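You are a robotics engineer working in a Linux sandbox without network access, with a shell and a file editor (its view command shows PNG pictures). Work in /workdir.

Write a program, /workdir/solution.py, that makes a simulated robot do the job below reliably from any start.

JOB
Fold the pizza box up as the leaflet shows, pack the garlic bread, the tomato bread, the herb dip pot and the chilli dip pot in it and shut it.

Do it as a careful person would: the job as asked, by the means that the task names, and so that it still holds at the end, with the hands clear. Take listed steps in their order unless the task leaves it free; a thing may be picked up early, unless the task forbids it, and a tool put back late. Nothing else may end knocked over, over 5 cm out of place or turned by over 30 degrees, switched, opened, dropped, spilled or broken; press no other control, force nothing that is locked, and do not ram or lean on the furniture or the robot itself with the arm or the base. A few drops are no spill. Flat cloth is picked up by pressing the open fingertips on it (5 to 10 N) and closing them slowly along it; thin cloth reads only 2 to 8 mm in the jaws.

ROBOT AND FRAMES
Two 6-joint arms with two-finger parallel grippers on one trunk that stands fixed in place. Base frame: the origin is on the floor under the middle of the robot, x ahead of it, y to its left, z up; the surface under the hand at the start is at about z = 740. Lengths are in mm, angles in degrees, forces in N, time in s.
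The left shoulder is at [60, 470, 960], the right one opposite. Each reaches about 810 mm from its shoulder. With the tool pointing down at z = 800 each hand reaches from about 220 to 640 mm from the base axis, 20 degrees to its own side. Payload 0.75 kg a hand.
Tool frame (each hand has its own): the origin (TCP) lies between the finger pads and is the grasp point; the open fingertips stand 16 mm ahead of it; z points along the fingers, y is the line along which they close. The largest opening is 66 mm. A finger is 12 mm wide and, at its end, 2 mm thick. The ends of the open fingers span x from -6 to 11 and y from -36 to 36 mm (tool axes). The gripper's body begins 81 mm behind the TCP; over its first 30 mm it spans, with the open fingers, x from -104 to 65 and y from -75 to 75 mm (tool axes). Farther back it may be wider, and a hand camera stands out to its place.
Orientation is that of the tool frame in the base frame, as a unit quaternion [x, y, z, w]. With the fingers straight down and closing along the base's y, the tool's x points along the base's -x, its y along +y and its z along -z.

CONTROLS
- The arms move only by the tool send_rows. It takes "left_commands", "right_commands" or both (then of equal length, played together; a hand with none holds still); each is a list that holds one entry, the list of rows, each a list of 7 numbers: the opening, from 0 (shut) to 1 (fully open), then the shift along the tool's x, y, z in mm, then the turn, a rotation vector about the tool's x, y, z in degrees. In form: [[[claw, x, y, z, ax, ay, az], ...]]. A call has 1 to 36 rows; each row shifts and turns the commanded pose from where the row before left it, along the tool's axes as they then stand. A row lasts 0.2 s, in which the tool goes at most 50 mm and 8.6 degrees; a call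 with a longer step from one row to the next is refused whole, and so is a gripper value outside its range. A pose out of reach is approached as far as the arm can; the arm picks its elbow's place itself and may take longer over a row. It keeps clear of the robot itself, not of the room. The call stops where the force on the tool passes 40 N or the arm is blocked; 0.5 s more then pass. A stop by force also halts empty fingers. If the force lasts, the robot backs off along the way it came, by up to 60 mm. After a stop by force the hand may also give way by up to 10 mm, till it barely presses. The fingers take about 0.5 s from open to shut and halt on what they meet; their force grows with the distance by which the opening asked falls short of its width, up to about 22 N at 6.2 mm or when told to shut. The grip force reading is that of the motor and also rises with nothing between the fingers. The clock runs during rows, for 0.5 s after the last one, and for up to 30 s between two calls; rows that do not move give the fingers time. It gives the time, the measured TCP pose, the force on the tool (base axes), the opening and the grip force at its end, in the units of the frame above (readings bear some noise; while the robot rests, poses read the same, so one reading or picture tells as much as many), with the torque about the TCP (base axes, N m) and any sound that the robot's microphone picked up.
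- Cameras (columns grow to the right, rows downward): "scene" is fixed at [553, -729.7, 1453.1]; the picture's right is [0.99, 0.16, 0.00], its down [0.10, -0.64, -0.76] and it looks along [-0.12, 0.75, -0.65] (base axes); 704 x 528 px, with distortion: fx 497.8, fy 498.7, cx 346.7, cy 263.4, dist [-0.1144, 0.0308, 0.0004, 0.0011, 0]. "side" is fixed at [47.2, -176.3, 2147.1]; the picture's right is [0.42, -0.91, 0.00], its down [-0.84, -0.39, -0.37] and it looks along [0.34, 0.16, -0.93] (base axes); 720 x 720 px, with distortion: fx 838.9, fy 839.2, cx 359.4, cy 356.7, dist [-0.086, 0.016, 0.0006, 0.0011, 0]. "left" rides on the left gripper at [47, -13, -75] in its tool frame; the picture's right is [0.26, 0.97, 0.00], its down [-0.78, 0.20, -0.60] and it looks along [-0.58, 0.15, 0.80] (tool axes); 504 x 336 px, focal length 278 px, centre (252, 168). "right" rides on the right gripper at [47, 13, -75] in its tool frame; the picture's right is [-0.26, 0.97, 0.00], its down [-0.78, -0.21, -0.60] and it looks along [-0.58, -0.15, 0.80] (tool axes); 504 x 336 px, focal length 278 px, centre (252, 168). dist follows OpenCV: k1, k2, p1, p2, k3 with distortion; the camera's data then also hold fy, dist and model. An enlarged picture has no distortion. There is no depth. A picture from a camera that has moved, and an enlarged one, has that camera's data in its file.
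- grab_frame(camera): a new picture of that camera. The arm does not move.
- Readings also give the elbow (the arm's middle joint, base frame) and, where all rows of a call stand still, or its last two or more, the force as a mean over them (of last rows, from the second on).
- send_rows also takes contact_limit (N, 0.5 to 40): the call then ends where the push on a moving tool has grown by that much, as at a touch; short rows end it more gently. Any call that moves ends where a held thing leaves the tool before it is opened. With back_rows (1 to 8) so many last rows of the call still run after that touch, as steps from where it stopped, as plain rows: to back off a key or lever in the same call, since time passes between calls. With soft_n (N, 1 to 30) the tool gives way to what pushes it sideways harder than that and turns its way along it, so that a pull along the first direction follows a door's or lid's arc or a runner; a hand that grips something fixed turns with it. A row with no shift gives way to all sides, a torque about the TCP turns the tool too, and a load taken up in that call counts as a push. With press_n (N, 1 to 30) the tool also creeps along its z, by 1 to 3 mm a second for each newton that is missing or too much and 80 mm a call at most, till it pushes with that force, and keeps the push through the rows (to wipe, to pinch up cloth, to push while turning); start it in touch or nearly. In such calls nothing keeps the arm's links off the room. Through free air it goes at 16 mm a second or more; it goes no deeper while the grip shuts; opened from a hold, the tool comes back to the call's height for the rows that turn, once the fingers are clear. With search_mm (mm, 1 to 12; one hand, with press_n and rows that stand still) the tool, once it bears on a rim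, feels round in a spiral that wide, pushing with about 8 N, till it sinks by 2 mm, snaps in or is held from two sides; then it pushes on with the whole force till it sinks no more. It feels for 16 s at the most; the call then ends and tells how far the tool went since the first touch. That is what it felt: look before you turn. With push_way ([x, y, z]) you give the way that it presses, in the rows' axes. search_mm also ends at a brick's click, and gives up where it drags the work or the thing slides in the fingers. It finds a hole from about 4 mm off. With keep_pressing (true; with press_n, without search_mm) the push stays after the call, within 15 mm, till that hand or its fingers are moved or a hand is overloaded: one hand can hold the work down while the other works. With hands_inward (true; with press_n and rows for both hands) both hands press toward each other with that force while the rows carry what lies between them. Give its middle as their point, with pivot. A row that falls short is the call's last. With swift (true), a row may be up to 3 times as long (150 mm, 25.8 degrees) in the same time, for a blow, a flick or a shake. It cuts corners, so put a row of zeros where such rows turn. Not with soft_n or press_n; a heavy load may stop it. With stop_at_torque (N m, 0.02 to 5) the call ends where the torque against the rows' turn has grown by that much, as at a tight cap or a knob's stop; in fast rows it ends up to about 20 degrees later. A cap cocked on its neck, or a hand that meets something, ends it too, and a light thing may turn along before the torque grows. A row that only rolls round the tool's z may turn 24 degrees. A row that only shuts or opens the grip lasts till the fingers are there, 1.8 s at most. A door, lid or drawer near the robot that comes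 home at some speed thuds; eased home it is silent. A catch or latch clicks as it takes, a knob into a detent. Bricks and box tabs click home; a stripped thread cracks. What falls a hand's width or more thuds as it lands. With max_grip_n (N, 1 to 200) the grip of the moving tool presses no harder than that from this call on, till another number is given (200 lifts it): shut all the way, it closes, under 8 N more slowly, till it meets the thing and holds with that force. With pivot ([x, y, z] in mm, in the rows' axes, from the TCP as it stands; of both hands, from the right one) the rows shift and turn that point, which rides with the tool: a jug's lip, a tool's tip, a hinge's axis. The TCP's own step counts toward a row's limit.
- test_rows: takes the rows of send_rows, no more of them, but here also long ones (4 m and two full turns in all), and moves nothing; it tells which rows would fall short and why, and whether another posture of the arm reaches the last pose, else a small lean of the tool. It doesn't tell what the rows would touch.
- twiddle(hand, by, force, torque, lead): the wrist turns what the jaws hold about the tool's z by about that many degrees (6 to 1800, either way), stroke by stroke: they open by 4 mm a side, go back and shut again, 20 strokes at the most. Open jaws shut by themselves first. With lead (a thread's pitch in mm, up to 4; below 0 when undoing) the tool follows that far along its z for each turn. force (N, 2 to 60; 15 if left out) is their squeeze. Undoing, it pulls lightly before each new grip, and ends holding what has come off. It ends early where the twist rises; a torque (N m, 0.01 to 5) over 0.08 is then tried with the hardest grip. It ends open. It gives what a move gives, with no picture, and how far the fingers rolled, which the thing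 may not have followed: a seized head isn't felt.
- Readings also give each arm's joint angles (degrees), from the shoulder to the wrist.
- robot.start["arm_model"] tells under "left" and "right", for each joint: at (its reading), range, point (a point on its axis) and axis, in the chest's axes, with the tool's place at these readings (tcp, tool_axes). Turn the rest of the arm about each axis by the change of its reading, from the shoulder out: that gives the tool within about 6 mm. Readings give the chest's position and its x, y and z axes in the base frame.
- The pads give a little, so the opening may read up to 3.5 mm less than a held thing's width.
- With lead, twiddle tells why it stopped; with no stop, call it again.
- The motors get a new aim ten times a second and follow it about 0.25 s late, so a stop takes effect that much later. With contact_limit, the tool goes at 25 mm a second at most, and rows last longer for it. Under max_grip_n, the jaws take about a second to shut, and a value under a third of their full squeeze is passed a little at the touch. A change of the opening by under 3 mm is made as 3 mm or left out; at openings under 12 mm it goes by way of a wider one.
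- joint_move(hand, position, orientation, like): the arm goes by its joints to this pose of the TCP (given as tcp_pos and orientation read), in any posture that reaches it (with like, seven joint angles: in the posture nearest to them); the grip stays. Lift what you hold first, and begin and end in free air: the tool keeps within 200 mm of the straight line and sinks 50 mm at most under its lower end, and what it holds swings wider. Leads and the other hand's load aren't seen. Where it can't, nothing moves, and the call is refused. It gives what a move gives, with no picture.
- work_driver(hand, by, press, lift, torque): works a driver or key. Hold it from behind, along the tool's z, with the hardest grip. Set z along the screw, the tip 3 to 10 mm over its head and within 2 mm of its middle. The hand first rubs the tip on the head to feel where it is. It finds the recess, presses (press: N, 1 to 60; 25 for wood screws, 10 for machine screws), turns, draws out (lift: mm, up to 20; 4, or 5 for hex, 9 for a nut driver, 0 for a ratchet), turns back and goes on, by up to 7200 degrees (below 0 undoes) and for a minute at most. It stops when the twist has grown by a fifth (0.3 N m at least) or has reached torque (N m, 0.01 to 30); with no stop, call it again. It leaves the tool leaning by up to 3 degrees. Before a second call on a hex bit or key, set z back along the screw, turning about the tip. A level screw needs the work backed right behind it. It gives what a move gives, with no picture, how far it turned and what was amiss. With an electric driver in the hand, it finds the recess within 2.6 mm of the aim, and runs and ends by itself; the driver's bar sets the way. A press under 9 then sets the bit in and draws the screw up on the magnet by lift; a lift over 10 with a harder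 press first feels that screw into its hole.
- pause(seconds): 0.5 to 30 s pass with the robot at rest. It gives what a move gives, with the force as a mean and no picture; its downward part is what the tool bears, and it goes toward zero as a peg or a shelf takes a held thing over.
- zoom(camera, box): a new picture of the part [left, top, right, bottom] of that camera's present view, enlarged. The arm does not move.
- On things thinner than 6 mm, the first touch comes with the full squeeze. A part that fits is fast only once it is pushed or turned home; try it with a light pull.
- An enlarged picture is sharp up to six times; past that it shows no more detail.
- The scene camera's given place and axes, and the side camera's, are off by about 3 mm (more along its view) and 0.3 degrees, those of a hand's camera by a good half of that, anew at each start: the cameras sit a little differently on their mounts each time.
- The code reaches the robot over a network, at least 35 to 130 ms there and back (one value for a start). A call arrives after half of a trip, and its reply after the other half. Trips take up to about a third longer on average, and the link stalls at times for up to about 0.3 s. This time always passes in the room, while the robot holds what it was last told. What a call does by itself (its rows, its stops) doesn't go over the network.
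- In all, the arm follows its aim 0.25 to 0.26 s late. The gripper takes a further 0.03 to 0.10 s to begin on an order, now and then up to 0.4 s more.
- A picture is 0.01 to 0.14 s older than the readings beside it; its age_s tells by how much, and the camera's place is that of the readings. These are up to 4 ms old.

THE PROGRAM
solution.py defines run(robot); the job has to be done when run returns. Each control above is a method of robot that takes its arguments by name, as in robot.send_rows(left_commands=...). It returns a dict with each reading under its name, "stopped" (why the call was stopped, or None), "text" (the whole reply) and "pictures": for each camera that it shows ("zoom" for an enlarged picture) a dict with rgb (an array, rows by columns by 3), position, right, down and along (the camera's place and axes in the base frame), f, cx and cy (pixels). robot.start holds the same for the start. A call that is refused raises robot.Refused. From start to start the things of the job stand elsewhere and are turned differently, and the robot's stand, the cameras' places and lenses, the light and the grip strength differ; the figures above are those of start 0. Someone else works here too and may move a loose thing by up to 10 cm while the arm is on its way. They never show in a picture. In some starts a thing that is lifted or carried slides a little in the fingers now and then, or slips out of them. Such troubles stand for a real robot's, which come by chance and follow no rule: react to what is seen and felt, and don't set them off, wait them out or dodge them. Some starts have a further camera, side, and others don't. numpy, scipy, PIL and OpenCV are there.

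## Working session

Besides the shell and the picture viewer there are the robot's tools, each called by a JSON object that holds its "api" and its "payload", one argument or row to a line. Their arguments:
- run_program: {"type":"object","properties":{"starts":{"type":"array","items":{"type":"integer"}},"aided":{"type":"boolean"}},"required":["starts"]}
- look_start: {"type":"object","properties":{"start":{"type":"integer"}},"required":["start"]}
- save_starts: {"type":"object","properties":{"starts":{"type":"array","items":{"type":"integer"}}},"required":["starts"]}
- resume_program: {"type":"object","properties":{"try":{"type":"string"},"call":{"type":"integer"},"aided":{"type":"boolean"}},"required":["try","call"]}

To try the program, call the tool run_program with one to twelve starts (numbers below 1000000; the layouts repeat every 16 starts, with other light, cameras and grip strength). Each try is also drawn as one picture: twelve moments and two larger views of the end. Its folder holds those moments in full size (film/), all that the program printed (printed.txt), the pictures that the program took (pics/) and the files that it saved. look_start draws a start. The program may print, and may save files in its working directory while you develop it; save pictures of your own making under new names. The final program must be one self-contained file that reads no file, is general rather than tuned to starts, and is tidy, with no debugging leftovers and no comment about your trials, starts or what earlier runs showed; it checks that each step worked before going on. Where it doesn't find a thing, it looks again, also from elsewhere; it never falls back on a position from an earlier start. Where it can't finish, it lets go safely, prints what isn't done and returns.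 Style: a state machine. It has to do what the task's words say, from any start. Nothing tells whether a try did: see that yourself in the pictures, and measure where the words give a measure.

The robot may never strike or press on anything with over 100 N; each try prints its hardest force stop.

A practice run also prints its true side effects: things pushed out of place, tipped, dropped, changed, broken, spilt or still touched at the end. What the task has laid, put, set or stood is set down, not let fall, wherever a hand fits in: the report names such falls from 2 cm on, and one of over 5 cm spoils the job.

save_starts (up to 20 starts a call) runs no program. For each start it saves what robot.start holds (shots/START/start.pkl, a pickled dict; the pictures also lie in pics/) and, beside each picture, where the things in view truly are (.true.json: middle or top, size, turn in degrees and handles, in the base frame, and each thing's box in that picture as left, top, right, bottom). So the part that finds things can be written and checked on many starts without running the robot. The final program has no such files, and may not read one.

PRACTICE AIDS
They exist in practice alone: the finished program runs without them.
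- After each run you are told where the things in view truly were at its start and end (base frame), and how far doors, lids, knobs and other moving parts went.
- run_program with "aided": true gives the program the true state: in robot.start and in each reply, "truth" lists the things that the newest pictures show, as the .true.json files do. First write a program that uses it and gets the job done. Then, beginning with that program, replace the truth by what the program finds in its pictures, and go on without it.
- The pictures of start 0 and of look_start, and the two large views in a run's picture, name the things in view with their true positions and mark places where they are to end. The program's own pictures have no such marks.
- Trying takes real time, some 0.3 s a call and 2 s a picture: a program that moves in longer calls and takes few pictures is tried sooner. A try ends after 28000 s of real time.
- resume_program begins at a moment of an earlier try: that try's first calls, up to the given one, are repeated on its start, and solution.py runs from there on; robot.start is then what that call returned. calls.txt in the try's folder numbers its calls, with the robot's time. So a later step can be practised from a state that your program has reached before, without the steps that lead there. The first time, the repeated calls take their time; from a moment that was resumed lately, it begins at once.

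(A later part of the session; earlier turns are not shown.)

```bash
cd /workdir && ls && wc -l src/*.py && cat build.sh && cat src/a_geom.py src/e_arm.py
```

```text
__pycache__
backup
build.sh
dev
exp
old
pics
runs
shots
solution.py
src
start0
t1.py
t2.py
t3.py
t4.py
t5.py
t6.py
t7.py
t8.py
t9.py
  163 src/a_geom.py
   99 src/b_cam.py
  298 src/c_box.py
  137 src/d_room.py
  270 src/e_arm.py
  327 src/f_work.py
  377 src/g_fold.py
  303 src/m_job.py
 1974 total
#!/bin/bash
# build.sh dev "DEV.update(...)" : dev build;  build.sh : final build
cd /workdir
if [ -n "$1" ]; then (cat src/*.py dev/dev.py; echo "$2") > solution.py; else cat src/*.py | grep -v 'DEBUG' > solution.py; fi
python3 -m py_compile solution.py
"""Folds a pizza box from its blank, packs two breads and two dip pots in it and shuts it."""
import math
from collections import Counter, namedtuple
from contextlib import suppress

import cv2
import numpy as np
from scipy.ndimage import distance_transform_edt, map_coordinates
from scipy.optimize import least_squares
from scipy.spatial.distance import cdist
from scipy.spatial.transform import Rotation

TABLE = 740.0
X, Y, Z = np.eye(3)
HANDS = ("left", "right")


class Trouble(Exception):
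    """A move has not gone as planned."""


class Stopped(Trouble):
    """The robot has cut a move short."""


class NoRoom(Trouble):
    """A move cannot be made wherever the box is put."""


# ------------------------------------------------------------------ geometry

def vec(*a):
    return np.array(a, float)


def unit(v):
    v = np.asarray(v, float)
    return v / np.linalg.norm(v)


def sin(deg):
    return math.sin(math.radians(deg))


def cos(deg):
    return math.cos(math.radians(deg))


def cross(a, b):
    return vec(a[1] * b[2] - a[2] * b[1], a[2] * b[0] - a[0] * b[2], a[0] * b[1] - a[1] * b[0])


def turn(axis, deg):
    return cv2.Rodrigues(unit(axis) * math.radians(deg))[0]


def rotvec(R):
    return np.degrees(Rotation.from_matrix(R).as_rotvec())


def from_rotvec(w):
    return cv2.Rodrigues(np.radians(w))[0]


def rx(a):
    c, s = math.cos(a), math.sin(a)
    return np.array([[1, 0, 0], [0, c, -s], [0, s, c]])


def ry(a):
    c, s = math.cos(a), math.sin(a)
    return np.array([[c, 0, s], [0, 1, 0], [-s, 0, c]])


def rz(a):
    c, s = math.cos(a), math.sin(a)
    return np.array([[c, -s, 0], [s, c, 0], [0, 0, 1]])


def axes(housing, lean=None):
    """The tool's axes with the fingers down and its motor housing toward a level direction.

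    With `lean`, the wrist leans toward that vector by as many degrees as it is long."""
    R = np.column_stack([-housing, cross(Z, housing), -Z])
    if lean is not None and np.any(lean):
        R = turn(cross(Z, lean), np.linalg.norm(lean)) @ R
    return R


def jacobian(f, x, step=0.01):
    r = f(x)
    return r, np.column_stack([(f(x + step * e) - r) / step for e in np.eye(len(x))])


# ---------------------------------------------------------------- kinematics

MIRROR = {"left": vec(-1, 1, 1, -1, 1, -1), "right": np.ones(6)}
LOW = np.radians([-175, -104, 2, -175, -105, -175])
HIGH = np.radians([175, 70, 178, 175, 126, 175])
UPPER, FORE, HAND = vec(60, 0, 300), 300.0, 199.8
FLANGE = np.array([[0, 0, 1], [0, 1, 0], [-1, 0, 0.0]])
ERROR_SPREAD = np.r_[1.5, 0.7, 0.7, 4, 2, 4, 5, 5, 3, 4, 2, 2, 1, 1, 1, 2, 2, 2, 0.2, 0.2, 0.2]
STIFFNESS = vec(2.0, 4.6, 4.0, 1.65, 2.2, 0.5)
NO_ERROR = np.zeros(len(ERROR_SPREAD))


def links(shoulder, q, e=NO_ERROR):
    """Elbow, wrist, TCP, tool axes and joint axes of an arm whose build is off by e."""
    q = q + np.radians(e[:6])
    r1 = rz(q[0])
    r2 = r1 @ ry(q[1])
    r3 = r2 @ ry(q[2] - math.pi / 2)
    r4 = r3 @ rx(q[3])
    r5 = r4 @ ry(q[4])
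    r6 = r5 @ rx(q[5])
    elbow = shoulder + e[6:9] + r1[:, 0] * e[9] + r2 @ UPPER + r2[:, 2] * e[10]
    wrist = elbow + r3[:, 0] * (FORE + e[11]) + r4 @ e[12:15]
    R = r6 @ FLANGE
    tcp = wrist + R[:, 2] * HAND + R @ e[15:18]
    if e is not NO_ERROR:
        R = R @ from_rotvec(e[18:])
    return elbow, wrist, tcp, R, np.array([Z, r2[:, 1], r3[:, 1], r4[:, 0], r5[:, 1], r6[:, 0]])


def forward(shoulder, q, e=NO_ERROR):
    return links(shoulder, q, e)[2:4]


def inverse(shoulder, p, R, like):
    """The joint angles of a pose with the wrist set as in `like`, or None if it is out of reach."""
    w = p - HAND * R[:, 2] - shoulder
    out = math.hypot(w[0], w[1])
    d, upper, bend = math.hypot(out, w[2]), np.linalg.norm(UPPER), math.atan2(UPPER[0], UPPER[2])
    if not 100 < d < upper + FORE - 0.1:
        return None
    q1 = math.atan2(w[1], w[0])
    q2 = math.atan2(out, w[2]) - math.acos((upper**2 + d * d - FORE**2) / (2 * upper * d)) - bend
    q3 = math.pi - math.acos((upper**2 + FORE**2 - d * d) / (2 * upper * FORE)) + bend
    M = (rz(q1) @ ry(q2 + q3 - math.pi / 2)).T @ R @ FLANGE.T
    q = vec(q1, q2, q3, math.atan2(M[1, 0], -M[2, 0]), math.acos(max(-1, min(1, M[0, 0]))),
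            math.atan2(M[0, 1], M[0, 2]))
    if like[4] < 0:
        q[3:] = q[3] - math.copysign(math.pi, q[3]), -q[4], q[5] + math.pi
    q[5] += 2 * math.pi * round((like[5] - q[5]) / (2 * math.pi))
    return q


def give_way(shoulder, q, force):
    """How far each joint's aim has to lie beyond it for the fingertips to push with a force."""
    elbow, wrist, tcp, R, axes = links(shoulder, q)
    levers = (tcp + 16 * R[:, 2] - np.array([shoulder, shoulder, elbow, wrist, wrist, wrist])) / 1000
    return np.radians((np.cross(levers, force) * axes).sum(1) / STIFFNESS)


def sag_and_friction(shoulder, q):
    """How far each joint gives way to the arm's weight, and half of its dead band."""
    elbow, wrist, tcp, R, axes = links(shoulder, q)
    arms = np.array([elbow - shoulder, wrist - elbow, tcp - wrist, 100 * R[:, 0]]) / 1000
    give = np.array([[0, 0, 0, 0], [3.35, 2.05, 0.88, 0], [0, 1.58, 0.65, 0],
                     [0, 0, 2.47, -0.91], [0, 0, 1.85, -1.07], [0, 0, 0, 0]])
    sag = (np.cross(give @ arms, -Z) * axes).sum(1)
    return np.radians(sag), np.radians([0.26, 0.13 + 0.51 * abs(sag[1]), 0.45, 0.17, 0.15, 0.3])

# ---------------------------------------------------------------------- arms

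OPEN = 66.0
TIP = vec(3, 0, 14)
NO_PUSH = np.zeros(3)
# A station: place, axes, opening, push, and the longest step and the fewest rows on the way there.
At = namedtuple("At", "p R gap push step rows", defaults=(None, None, None, None, None, 1))
FINGER_EDGES = np.array([
    [(7.2, -33.5, 18.53), (-3.77, -33.5, 19.04), Y], [(8.81, 33.5, 14.93), (-1.34, 33.5, 14.91), -Y],
    [(-3.94, -33.6, 16.75), (-9.79, -35, -5.29), Y], [(-1.85, 33.6, 13.43), (-8.19, 35, -6.59), -Y],
    [(5.89, -35.5, 21.54), (11.73, -42, -1.56), X], [(9.28, 34, 13.21), (16.03, 38, -11.88), X]])
# The hand as balls (place from the fingertips, radius): first the shut fingers, then the body.
HAND_BALLS = np.array([(0, s * y, z, r) for s in (1, -1) for y, z, r in ((2, -4, 5), (4, -20, 9), (7, -42, 15), (9, -68, 22))]
                      + [(2, -55, -104, 24), (2, 0, -104, 25), (2, 55, -104, 24), (47, 0, -100, 27),
                         (-50, 0, -135, 27), (-97, 0, -135, 29), (0, 0, -150, 35), (0, 0, -205, 40)], float)
FINGERS = 8
RADII = np.r_[HAND_BALLS[:, 3], [36] * 5]


class Arm:
    """One arm. Its poses are those of the point midway between the fingertips, as they truly stand."""

    def __init__(self, rig, name):
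        self.rig, self.name = rig, name
        self.side = 1 if name == "left" else -1
        self.shoulder = vec(*rig.reading["chest position"]) + rig.reading["arm_model"][name]["point"][1]
        self.error = np.zeros(len(ERROR_SPREAD))
        self.mount = np.zeros(3)
        self.aim = self.lead = self.joints()
        self.sent = self.read_pose()
        self.heading, self.trim = np.zeros(6), np.zeros(6)
        self.gap, self.push = OPEN, NO_PUSH

    def read(self, what):
        return np.array(self.rig.reading[f"{self.name}_{what}"], float)

    def width(self):
        return float(self.read("gripper_width"))

    def read_pose(self):
        return self.read("tcp_pos"), Rotation.from_quat(self.read("orientation")).as_matrix()

    def joints(self):
        rough = np.radians(np.delete(self.read("joint angles"), 2)) * MIRROR[self.name]
        fine = inverse(self.shoulder, *self.read_pose(), rough)
        return fine if fine is not None and np.abs(fine - rough).max() < 0.02 else rough

    def pose_at(self, q):
        p, R = forward(self.shoulder, q, self.error)
        return p + R @ TIP, R

    def pose(self):
        return self.pose_at(self.joints())

    def aimed(self):
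        return self.pose_at(self.aim)

    def balls(self, q, gap):
        """The middles of the balls that stand for hand and forearm."""
        elbow, wrist, tcp, R, _ = links(self.shoulder, q, self.error)
        hand = HAND_BALLS[:, :3] + TIP
        hand[:FINGERS, 1] += np.sign(hand[:FINGERS, 1]) * gap / 2
        return np.r_[tcp + hand @ R.T, wrist + np.outer([0.2, 0.4, 0.6, 0.8, 1], elbow - wrist)]

    def solve(self, p, R, like=None, rounds=3):
        """The joint readings at which the fingertips stand at a pose, or None if there are none."""
        offsets = np.radians(self.error[:6])
        q = vec(0, 0, 0, 0, 1, 0) if like is None else like
        tcp, flange = p - R @ TIP, R @ from_rotvec(self.error[18:]).T
        for i in range(rounds):
            tcp = tcp + p - self.pose_at(q)[0] if i else tcp
            q = inverse(self.shoulder, tcp, flange, q + offsets)
            if q is None:
                return None
            q = q - offsets
        return q if np.all(q > LOW + 0.03) and np.all(q < HIGH - 0.03) else None

    def command_for(self, q, push=NO_PUSH):
        """The pose to ask for so that the joints come to q in spite of weight and friction."""
        give = give_way(self.shoulder, q, push)
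        lead = q + give
        self.heading = np.where(np.abs(lead - self.lead) > 2e-4, np.sign(lead - self.lead), self.heading)
        self.heading[1:3] = np.where(np.abs(give) > 0.003, np.sign(give), self.heading)[1:3]
        self.aim, self.lead, self.push = q, lead, push
        sag, friction = sag_and_friction(self.shoulder, q)
        return forward(self.shoulder, lead - sag + friction * self.heading + self.trim)

    def rows_to(self, q, gap, push):
        p, R = self.command_for(q, push)
        p0, R0 = self.sent
        w = rotvec(R0.T @ R)
        n = int(max(np.linalg.norm(p - p0) / 49, np.linalg.norm(w) / 8.5)) + 1
        self.sent, self.gap = (p, R), gap
        return [[float(np.clip(gap / OPEN, 0, 1)), *((R0 @ from_rotvec(w * i / n)).T @ (p - p0) / n).tolist(),
                 *(w / n).tolist()] for i in range(n)]

    def line(self, way, step=25, start=None):
        """Joint readings, openings and pushes along straight lines through a list of stations."""
        (q, gap, push), path = start or (self.aim, self.gap, self.push), []
        p0, R0 = self.pose_at(q)
        for station in way:
            p, R, end_gap, end_push = (old if new is None else new for old, new in zip((p0, R0, gap, push), station))
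            w = rotvec(R0.T @ R)
            n = int(max(np.linalg.norm(p - p0) / (station.step or step), np.linalg.norm(w) / 6,
                        np.linalg.norm(end_push - push) / 8, station.rows - 1)) + 1
            for t in np.arange(1, n + 1) / n:
                q = self.solve(p0 + t * (p - p0), R0 @ from_rotvec(t * w), q)
                if q is None:
                    raise Trouble(f"the {self.name} arm cannot reach {np.round(p)}")
                path.append((q, gap + t * (end_gap - gap), push + t * (end_push - push)))
            p0, R0, gap, push = p, R, end_gap, end_push
        return path

    def sweep(self, start, q, gap, pace=1.0):
        """The same along a straight line in the joints."""
        poses = [self.pose_at(start + t * (q - start)) for t in np.linspace(0, 1, 9)]
        length = sum(max(np.linalg.norm(b[0] - a[0]) / 36, np.linalg.norm(rotvec(a[1].T @ b[1])) / 7)
                     for a, b in zip(poses, poses[1:]))
        n = int(length / pace) + 2
        return [(start + t * (q - start), gap, NO_PUSH) for t in np.arange(1, n + 1) / n]

    def move(self, *way, step=25, **options):
        self.rig.play({self: self.line(way, step)}, **options)

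    def grip(self, gap, rows=1, **options):
        self.rig.play({self: [(self.aim, gap, self.push)] * rows}, **options)

    def leave(self, gap=None, up=60, **options):
        """Stops pushing, sets the opening and goes straight up."""
        self.move(At(gap=gap, push=NO_PUSH, rows=3), At(self.aimed()[0] + up * Z), **options)

    def settle(self, within=0.8):
        """Takes out what is left between the aim and the readings. The hand must be free."""
        for _ in range(3):
            miss = self.aim - self.joints()
            if np.linalg.norm(self.pose()[0] - self.aimed()[0]) < within:
                break
            matters = np.abs(miss) > np.radians([0.04, 0.04, 0.06, 0.12, 0.12, 0.5])
            self.heading = np.where(matters, np.sign(miss), self.heading)
            self.trim = np.clip(self.trim + 0.8 * miss * matters, -0.012, 0.012)
            self.grip(self.gap)

    def resync(self):
        """After a stop the commanded pose is not known: sets it anew where the hand stands."""
        self.aim = self.lead = self.joints()
        self.heading, self.trim = np.zeros(6), np.zeros(6)
        self.sent = p, R = self.command_for(self.aim)
        try:
            self.rig.call("joint_move", hand=self.name, position=p.tolist(),
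                          orientation=Rotation.from_matrix(R).as_quat().tolist(),
                          like=np.insert(np.degrees(self.aim * MIRROR[self.name]), 2, 0).tolist())
        except self.rig.robot.Refused:
            self.sent = self.read_pose()

    def shot(self):
        """A picture from the hand's camera, with the camera's place in the tool's frame, and the joints."""
        view = View(self.rig.call("grab_frame", camera=self.name)["pictures"][self.name])
        p, R = self.read_pose()
        view.doubt = vec(0.4, 0.4, 1.2)
        return view.placed(R.T @ (view.p - p), R.T @ view.R), self.joints()

    def in_room(self, view, q):
        p, R = forward(self.shoulder, q, self.error)
        return view.placed(p + R @ (view.p + self.mount), R @ view.R)

    def view(self):
        return self.in_room(*self.shot())

    def find_mount(self, views):
        """Measures where the camera sits from the outline of the open fingers in its pictures."""
        mirror = vec(1, self.side, 1)
        t = np.linspace(0.12, 0.88, 10)[:, None]
        P = np.concatenate([a + t * (b - a) for a, b, _ in FINGER_EDGES]) * mirror
        along = np.repeat([unit(b - a) for a, b, _ in FINGER_EDGES], len(t), 0) * mirror
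        out = np.repeat(FINGER_EDGES[:, 2], len(t), 0) * mirror
        bright = np.percentile([v.rgb.max(-1) for v in views], 70, axis=0).astype(np.float32)
        dark = -cv2.GaussianBlur(bright, (0, 0), 0.7)
        view = views[0].placed(np.mean([v.p for v in views], 0), views[0].R)
        x = np.zeros(3)
        for reach in (18, 10, 5, 3):
            q, n = view.placed(view.p + x, view.R).normals(P, along, out)
            offset, found = steepest(*falls(dark, np.zeros(dark.shape), q, n, reach), 15)
            hits = q + offset[:, None] * n
            for _ in range(4):
                r, J = jacobian(lambda x: ((view.placed(view.p + x, view.R).project(P) - hits) * n).sum(1), x)
                w = found / (1 + (4 * r / reach)**2)
                x = x - np.linalg.solve(J.T @ (J * w[:, None]) + 0.05 * np.eye(3), J.T @ (w * r))
        self.mount = x

    def calibrate(self, shots, blank):
        """Fits the arm's build errors to pictures of the flat blank. Returns how many pictures agree."""
        self.find_mount([view for view, _ in shots])
        for reaches, spread in (((45, 32, 22, 14, 8, 5, 3), (12, 5)), ((20, 12, 6, 3), (8, 2.5)), ((6, 3, 3), (6, 1.5))):
            sightings = []
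            for view, q in shots:
                tcp, R = forward(self.shoulder, q, self.error)
                x, information, count = fit_camera(self.in_room(view, q), blank, tcp, reaches, spread)
                if count > 28:
                    doubt = np.linalg.inv(information + 1e-4 * np.eye(6)) + np.diag(np.repeat([0.35, 0.1], 3)**2)
                    weight = np.linalg.cholesky(np.linalg.inv(doubt)).T
                    sightings.append((q, tcp + x[:3], from_rotvec(x[3:]) @ R, weight))
            if not sightings:
                return 0

            def misfit(e):
                poses = [forward(self.shoulder, q, e) for q, *_ in sightings]
                return np.concatenate([weight @ np.r_[p - tcp, rotvec(R @ seen.T)]
                                       for (p, R), (_, tcp, seen, weight) in zip(poses, sightings)] + [e / ERROR_SPREAD])

            fit = least_squares(misfit, self.error, loss="soft_l1", max_nfev=25)
            self.error = fit.x
        misses = np.linalg.norm(fit.fun[:6 * len(sightings)].reshape(-1, 6), axis=1)
        DEBUG(self.name, "calib", misses, self.error, self.mount)
        return int((misses < 5).sum())


def fit_camera(view, box, about, reaches, spread):
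    """Shifts and turns a camera about a point till the box's outline fits its picture.

    Returns the correction, its information matrix and how many edge points fit."""
    x, prior = np.zeros(6), np.diag(1 / np.repeat(spread, 3)**2)
    for reach in reaches:
        seen = view.moved(x, about)
        edges = box.edges(seen)
        offset, found = find_edges(seen, edges, reach)
        found &= edges.outer
        P, n, hits = edges.P[found], edges.n[found], (edges.q + offset[:, None] * edges.n)[found]
        for _ in range(4):
            r, J = jacobian(lambda x: ((view.moved(x, about).project(P) - hits) * n).sum(1), x)
            w = 1 / (1 + (6 * r / reach)**2)**2 / (0.17 * reach)**2
            information = J.T @ (J * w[:, None])
            x = x - np.linalg.solve(information + prior, J.T @ (w * r) + prior @ x)
    return x, information, int((np.abs(r) < 0.8).sum())


class Rig:
    """The robot: its newest readings and its two arms."""

    def __init__(self, robot):
        self.robot, self.reading = robot, robot.start
        self.clicks = 0
        self.left, self.right = self.arms = [Arm(self, name) for name in HANDS]

    def call(self, control, **arguments):
        reply = getattr(self.robot, control)(**arguments)
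        if "left_tcp_pos" in reply:
            self.reading = reply
        self.clicks += sum(line.count("click") for line in reply["text"].split("\n") if line.startswith("heard"))
        return reply

    def wait(self, seconds):
        self.call("pause", seconds=seconds)

    def play(self, paths, **options):
        """Plays joint paths of one arm or both."""
        rows = {arm: [] for arm in paths}
        for i in range(max(map(len, paths.values()))):
            parts = {arm: arm.rows_to(*path[min(i, len(path) - 1)]) for arm, path in paths.items()}
            for arm, part in parts.items():
                rows[arm] += part + [[part[-1][0]] + [0.0] * 6] * (max(map(len, parts.values())) - len(part))
        for i in range(0, max(map(len, rows.values())), 36):
            commands = {f"{arm.name}_commands": [r[i:i + 36]] for arm, r in rows.items()}
            stopped = self.call("send_rows", **commands, **options)["stopped"]
            if stopped:
                for arm in self.arms:
                    arm.gap = arm.gap if arm.gap == 0 else arm.width()
                    arm.resync()
                raise Stopped(stopped)
```

```bash
cd /workdir && cat src/f_work.py
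```

```text
# ------------------------------------------------- planning, looking and holding

# A move that one arm may make in several postures. `options` lists (cost, posture), `way(posture, box)`
# gives its stations in the room, and the balls from index `shun` on have to keep clear of the box.
Move = namedtuple("Move", "arm options way shun but", defaults=(FINGERS, None))
Choice = namedtuple("Choice", "score room posture")
Hold = namedtuple("Hold", "hand spot gap force options")
NO_CHOICE = Choice(-np.inf, -1, None)
TOUCHING = len(RADII) - 1
# The share of the way by which dragged card stays behind the fingers.
SLIP = 0.12


def across(out, leans=(0, 8, 16, 24, 32)):
    """Postures that close along `out`, with the wrist leaning to either side."""
    return [(0.6 * abs(lean), turn(out, lean) @ axes(s * cross(out, Z)))
            for s in (1, -1) for lean in sorted({*leans, *(-x for x in leans)})]


def on_box(arm, options, way, shun=FINGERS):
    """A move whose stations are given in the box's frame."""
    return Move(arm, options, lambda posture, box: box.place(way(posture)), shun)


def corner_lift(R):
    """How much higher than its lowest corner the middle of a leaning fingertip is."""
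    return 5.5 * abs(R[2, 0]) * Z


HOLDS = {
    "lid's end": Hold("right", vec(0, -300, 3), 50, 20, [(0.3 * lean + 6 * (s > 0), axes(s * Y, -lean * Y))
                                                         for s in (1, -1) for lean in (10, 20, 30)]),
    "front": Hold("left", vec(0, 170, 3), 50, 20, [(0, axes(s * Y, 15 * Y)) for s in (1, -1)]),
    "floor from behind": Hold("right", vec(0, -55, 2), 12, 18, [(0.3 * t, turn(Y, -t) @ axes(-Y, -lean * Y))
                                                                for lean in (25, 32, 39) for t in (0, 10, 20)]),
    "floor from the front": Hold("left", vec(0, -60, 3.5), 0, 20, [(c, turn(X, -38) @ R) for c, R in across(Y, (0, 8))]),
    "lid": Hold("left", vec(0, -155, 0), 10, 18, [(0.3 * abs(lean - 40), axes(-Y, lean * Y)) for lean in (35, 40, 45)]),
}


class Worker:
    """What the robot knows of box and room, and the moves that all steps of the job share."""

    def __init__(self, robot):
        self.rig = Rig(robot)
        self.left, self.right = self.rig.arms
        self.scene = View(robot.start["pictures"]["scene"])
        self.room = Room()
        self.box = None
        self.unsure = {}
        self.holding = None
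        self.locked = False

    def other(self, arm):
        return self.right if arm is self.left else self.left

    def go(self, arm, *way, **options):
        arm.move(*self.box.place(way), **options)

    # Planning

    def obstacles(self, arm, box, with_other=True):
        other = self.other(arm)
        return None if box is None else box.surface(), other.balls(other.aim, other.gap) if with_other else None

    def clearance(self, arm, q, gap, obstacles, shun=0, but=None):
        """The least distance of an arm from table, room, box and other arm."""
        balls, (surface, others) = arm.balls(q, gap), obstacles
        least = min(self.room.clearance(balls, RADII, but), (balls[:, 2] - RADII - TABLE)[FINGERS:].min())
        if surface is not None:
            least = min(least, (cdist(balls[shun:], surface).min(1) - RADII[shun:]).min())
        if others is not None:
            least = min(least, (cdist(balls, others) - RADII - RADII[:, None]).min())
        return least

    def choose(self, move, box, with_other=True):
        """The posture that leaves the most room, in the joints and around the arm, for its cost."""
        best, obstacles = NO_CHOICE, self.obstacles(move.arm, box, with_other)
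        for cost, posture in sorted(move.options, key=lambda option: option[0]):
            q, room = None, 22
            for station in move.way(posture, box):
                if room <= max(best.score + cost, 0):
                    break
                q = move.arm.solve(station.p, station.R, q, rounds=2)
                if q is None:
                    room = -1
                    break
                room = min(room, np.degrees(min((q - LOW).min(), (HIGH - q).min(), q[4] - 0.09, 0.8 * (q[2] - 0.4))))
                gap = OPEN if station.gap is None else station.gap
                room = min(room, self.clearance(move.arm, q, gap, obstacles, move.shun, move.but) + 3)
            if room > max(best.score + cost, 0):
                best = Choice(room - cost, room, posture)
        return best

    def posture_for(self, move):
        choice = self.choose(move, self.box)
        if choice is NO_CHOICE:
            raise Trouble(f"the {move.arm.name} arm has no room for its move")
        DEBUG(*(["   posture", move.arm.name, round(choice.room), round(choice.room - choice.score)] if choice.room < 12 else []))
        return choice.posture

    def swing(self, arm, goal, lowest=85):
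        """Goes up, across and down to a station in the room, high enough to clear everything."""
        obstacles, best = self.obstacles(arm, self.box), (np.inf, None, None)
        gap = arm.gap if goal.gap is None else goal.gap
        for via, height in [(via, height) for via in (False, True) for height in range(lowest, 300, 45)]:
            ends = [self.above(arm, *arm.aimed(), height, arm.aim), self.above(arm, goal.p, goal.R, height, None)]
            if ends[0] is None or ends[1] is None:
                continue
            stops = [ends[0][1], *([self.home_joints(arm)] if via else []), ends[1][1]]
            way = stops[:1] + [q for a, b in zip(stops, stops[1:]) for q, _, _ in arm.sweep(a, b, gap, 1.3)]
            rooms = vec(*(min(self.clearance(arm, q, gap, obstacles), arm.pose_at(q)[0][2] - TABLE - 25) for q in way))
            steps = np.arange(len(way))
            lack = (np.minimum(np.minimum(rooms[0] + 3 * steps, rooms[-1] + 3 * steps[::-1]), 14) - rooms).max()
            if lack < best[0]:
                best = (lack, ends[0][0], stops)
            if lack < 1:
                break
        lack, top, stops = best
        DEBUG(*(["   swing", arm.name, "lacks", lack] if lack > 4 else []))
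        if lack > 17:
            raise Trouble(f"the {arm.name} arm has no free way to {np.round(goal.p)}")
        path = arm.line([At(top, push=NO_PUSH)])
        for a, b in zip([path[-1][0], *stops[1:]], stops[1:]):
            path += arm.sweep(a, b, gap)
        arm.trim = np.zeros(6)
        self.rig.play({arm: path + arm.line([At(goal.p)], start=path[-1])})

    @staticmethod
    def above(arm, p, R, height, like):
        """A place that the arm can reach at that height, over p if it can, and its joints there."""
        p = vec(p[0], p[1], max(p[2], TABLE + height))
        for back in range(0, 61, 12):
            place = p + back * unit((arm.shoulder - p) * [1, 1, 0])
            q = arm.solve(place, R, like)
            if q is not None and (q[2] > 0.35 or like is not None):
                return place, q
        return None

    @staticmethod
    def home_joints(arm):
        return arm.solve(vec(310, 440 * arm.side, TABLE + 260), axes(X))

    def park(self, arm):
        if np.abs(arm.aim - self.home_joints(arm)).max() > 0.05:
            self.swing(arm, At(*arm.pose_at(self.home_joints(arm)), OPEN), 130)

    def arrange(self, moves, inset):
        """Moves the box, if need be, to where the moves can be made, `inset` from the table's edge or more."""
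        def rate(box):
            choices = []
            for move in moves:
                choices.append(self.choose(move, box, with_other=False))
                if choices[-1] is NO_CHOICE:
                    break
            spare = min(self.room.clearance(box.surface()), 40)
            return (min(spare / 2, *(min(c.room, c.score / 2 + 2) for c in choices)),
                    spare / 4 + sum(min(c.room, 14) - 0.3 * (c.room - c.score) for c in choices))

        nearest = self.room.edge + inset
        for attempt in range(3):
            here = self.box
            room, score = rate(here) if here.origin[0] > nearest - 6 and abs(here.yaw) < 7 else (-1, -np.inf)
            if room > (5 if attempt == 0 else 2):
                return
            places = [here.at(x, y, 0) for x in max(nearest + 4, 375) + vec(0, 20, 45) for y in range(50, 250, 15)]
            rated = [(rate(box)[1] - 0.02 * np.linalg.norm(box.origin - here.origin), box)
                     for box in places if self.can_slide(box)]
            gain, goal = max(rated + [(score + 3, here)], key=lambda pair: pair[0])
            if gain == -np.inf:
                raise NoRoom("there is no place for the box that suits the next move")
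            if goal is here:
                return
            self.slide_box(goal)

    def can_slide(self, goal):
        """Whether the box, on its way there, keeps clear of what else is on the table."""
        rooms = [self.room.clearance(Box(self.box.state + t * (goal.state - self.box.state)).surface())
                 for t in (0, 0.33, 0.67, 1)]
        return min(rooms[1:3]) > min(rooms[0] - 2, 5) and rooms[3] > 8

    def slide_box(self, goal):
        """Takes the locked box along by its front wall. Before that it is dragged, by both hands if it has to turn."""
        DEBUG("slide", self.box.state[:3], "to", goal.state[:3])
        spots = {self.left: vec(0, 93, 27) if self.locked else vec(0, 30, CARD)}
        if not self.locked and abs(self.box.yaw - goal.yaw) > 4:
            spots[self.right] = vec(0, -250, CARD)
        self.release()
        self.park(self.right)
        ways, beyond = {}, Box(goal.state + (0 if self.locked else SLIP) * (goal.state - self.box.state))
        for arm, spot in spots.items():
            def way(R, box):
                return [b.place([At(spot + corner_lift(R), R, 30 if self.locked else 50)])[0] for b in (box, beyond)]

            R = self.hover(Move(arm, across(Y) if self.locked else across(X) + across(Y), way))
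            ways[arm] = start, end = way(R, self.box)
            if self.locked:
                arm.move(start)
                self.pinch(arm, "the front wall", 5)
            else:
                arm.move(At(start.p + 6 * Z), start._replace(step=3), At(push=-10 * Z))
        rows = 6 + int(max(np.linalg.norm(end.p - start.p) for start, end in ways.values()) / 7)
        self.rig.play({arm: arm.line([At(end.p, end.R, push=arm.push + (2 if self.locked else 5) * unit(end.p - start.p),
                                         rows=rows), At(rows=2)]) for arm, (start, end) in ways.items()})
        self.box = goal
        for arm, (start, _) in ways.items():
            arm.leave(start.gap)
        self.park(self.right)
        self.inspect(self.left, 25)

    # Looking

    def look(self, arm, leeway=4):
        """Brings the box up to date from a picture of a hand's camera."""
        seen = track([arm.view()], self.box, leeway, self.unsure)
        DEBUG_LOOK(self, arm, seen, leeway)
        if seen.count / max(seen.share, 0.01) < 15 and leeway < 10:
            return
        if seen.share < 0.6:
            raise Trouble("the box does not look as expected")
        self.box, self.unsure = seen.box, {}

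    def face(self, arm, target, heading, distance=290):
        """Brings a hand's camera to look down at a place in the room, along a level heading if it can."""
        def way(posture, box):
            spin, lean, farther = posture
            R = axes(turn(Z, spin) @ heading, lean * unit((arm.shoulder - target) * [1, 1, 0]))
            sight = R @ unit(vec(-0.5, 0.1 * arm.side, 0.85))
            return [At(target - (distance + farther) * sight + R @ vec(-44, 13 * arm.side, 89), R, OPEN)]

        move = Move(arm, [(abs(spin) / 5 + lean / 3 + farther / 10, (spin, lean, farther)) for lean in (0, 15, 30)
                          for spin in (0, 25, -25, 50, -50, 90, -90) for farther in (0, 60, 120)], way, 0)
        self.swing(arm, way(self.posture_for(move), self.box)[0])

    def inspect(self, arm, leeway=10, target=None):
        """Looks at the box from its own end of the table."""
        target = target or ((0, 80, 10) if arm is self.left else (0, -240, 10))
        self.face(arm, self.box.P(*target), -arm.side * self.box.V, 290 if arm is self.left else 320)
        self.look(arm, leeway)

    def scene_view(self):
        view = View(self.rig.call("grab_frame", camera="scene")["pictures"]["scene"])
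        view.doubt = vec(3, 3, 3)
        return view.placed(self.scene.p, self.scene.R)

    def find_box_again(self):
        """Looks for the box with both hands and the scene camera, doubting the creases last worked on."""
        self.park(self.left)
        self.park(self.right)
        views = [self.scene_view()]
        for arm, v in ((self.left, 40), (self.right, -150)):
            self.face(arm, self.box.P(0, v, 0), -arm.side * self.box.V, 400)
            views.append(arm.view())
            self.park(arm)
        doubted = {name: (angle, max(spread, 15)) for name, (angle, spread) in self.unsure.items()}
        seen = track(views, self.box, 25, doubted)
        if seen.share < 0.8:
            doubted = {**{name: (self.box[name], 15) for name in NAMES if self.box[name]}, **doubted}
            seen = max(seen, track(views, search_near(views, seen.box), 20, doubted), key=lambda s: s.count)
        DEBUG_LOOK(self, None, seen, 25, views)
        self.box, self.unsure = seen.box, {}

    # Holding and getting ready

    def pinch(self, arm, what, least=0.8, **options):
        arm.grip(0, max_grip_n=200, **options)
        DEBUG("   pinch", what, arm.width())
        if arm.width() < least:
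            raise Trouble(f"the {arm.name} hand has missed {what}")

    def hold_move(self, name):
        hold = HOLDS[name]
        return on_box(getattr(self.rig, hold.hand), hold.options, lambda R: [
            At(hold.spot + corner_lift(R) + up * Z, R, hold.gap) for up in (70, 0)])

    def hold(self, name):
        """Has one hand press a part of the box on the table."""
        self.release()
        move = self.hold_move(name)
        over, down = move.way(self.posture_for(move), self.box)
        self.swing(move.arm, over)
        self.holding = name
        move.arm.move(At(down.p + 5 * Z), down._replace(step=3), At(push=-HOLDS[name].force * Z))
        if name == "lid":
            self.box, self.unsure["base"] = self.box.folded({"back wall": 0, "lid": 0}), (6, 8)

    def release(self):
        if self.holding:
            name, self.holding = self.holding, None
            if name == "lid":
                self.box = self.box.folded({"base": 0})
                self.unsure.pop("base", None)
                self.unsure.update({"back wall": (15, 12), "lid": (-2, 6)})
            getattr(self.rig, HOLDS[name].hand).leave(up=75)

    def hover(self, move, up=60):
        """Chooses a posture, goes over the move's first station and looks. Returns the posture."""
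        posture = self.posture_for(move)
        first = move.way(posture, self.box)[0]
        self.swing(move.arm, first._replace(p=first.p + up * Z, gap=OPEN))
        self.look(move.arm, 10 if self.unsure else 4)
        first = move.way(posture, self.box)[0]
        move.arm.move(At(first.p + up * Z, first.R, first.gap))
        return posture

    def prepare(self, move, hold=None, inset=95, also=(), up=60):
        """Gets box and other hand ready for a move, and hovers over its first station."""
        self.arrange([move, *also] + ([self.hold_move(hold)] if hold else []), inset)
        if hold != self.holding or not hold:
            self.release()
            self.park(move.arm if hold else self.other(move.arm))
            if hold:
                self.hold(hold)
        return self.hover(move, up)

    def back_off(self):
        """After trouble: lets go of the box and draws both hands clear."""
        for arm in self.rig.arms:
            p, R = arm.aimed()
            if np.abs(arm.aim - self.home_joints(arm)).max() > 0.05:
                arm.move(At(gap=min(arm.width() + 16, OPEN), push=NO_PUSH, rows=3), max_grip_n=200)
                clear = self.above(arm, p - 45 * R[:, 2], R, 0, arm.aim)
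                if clear:
                    arm.move(At(clear[0]), step=10)
        self.release()
```

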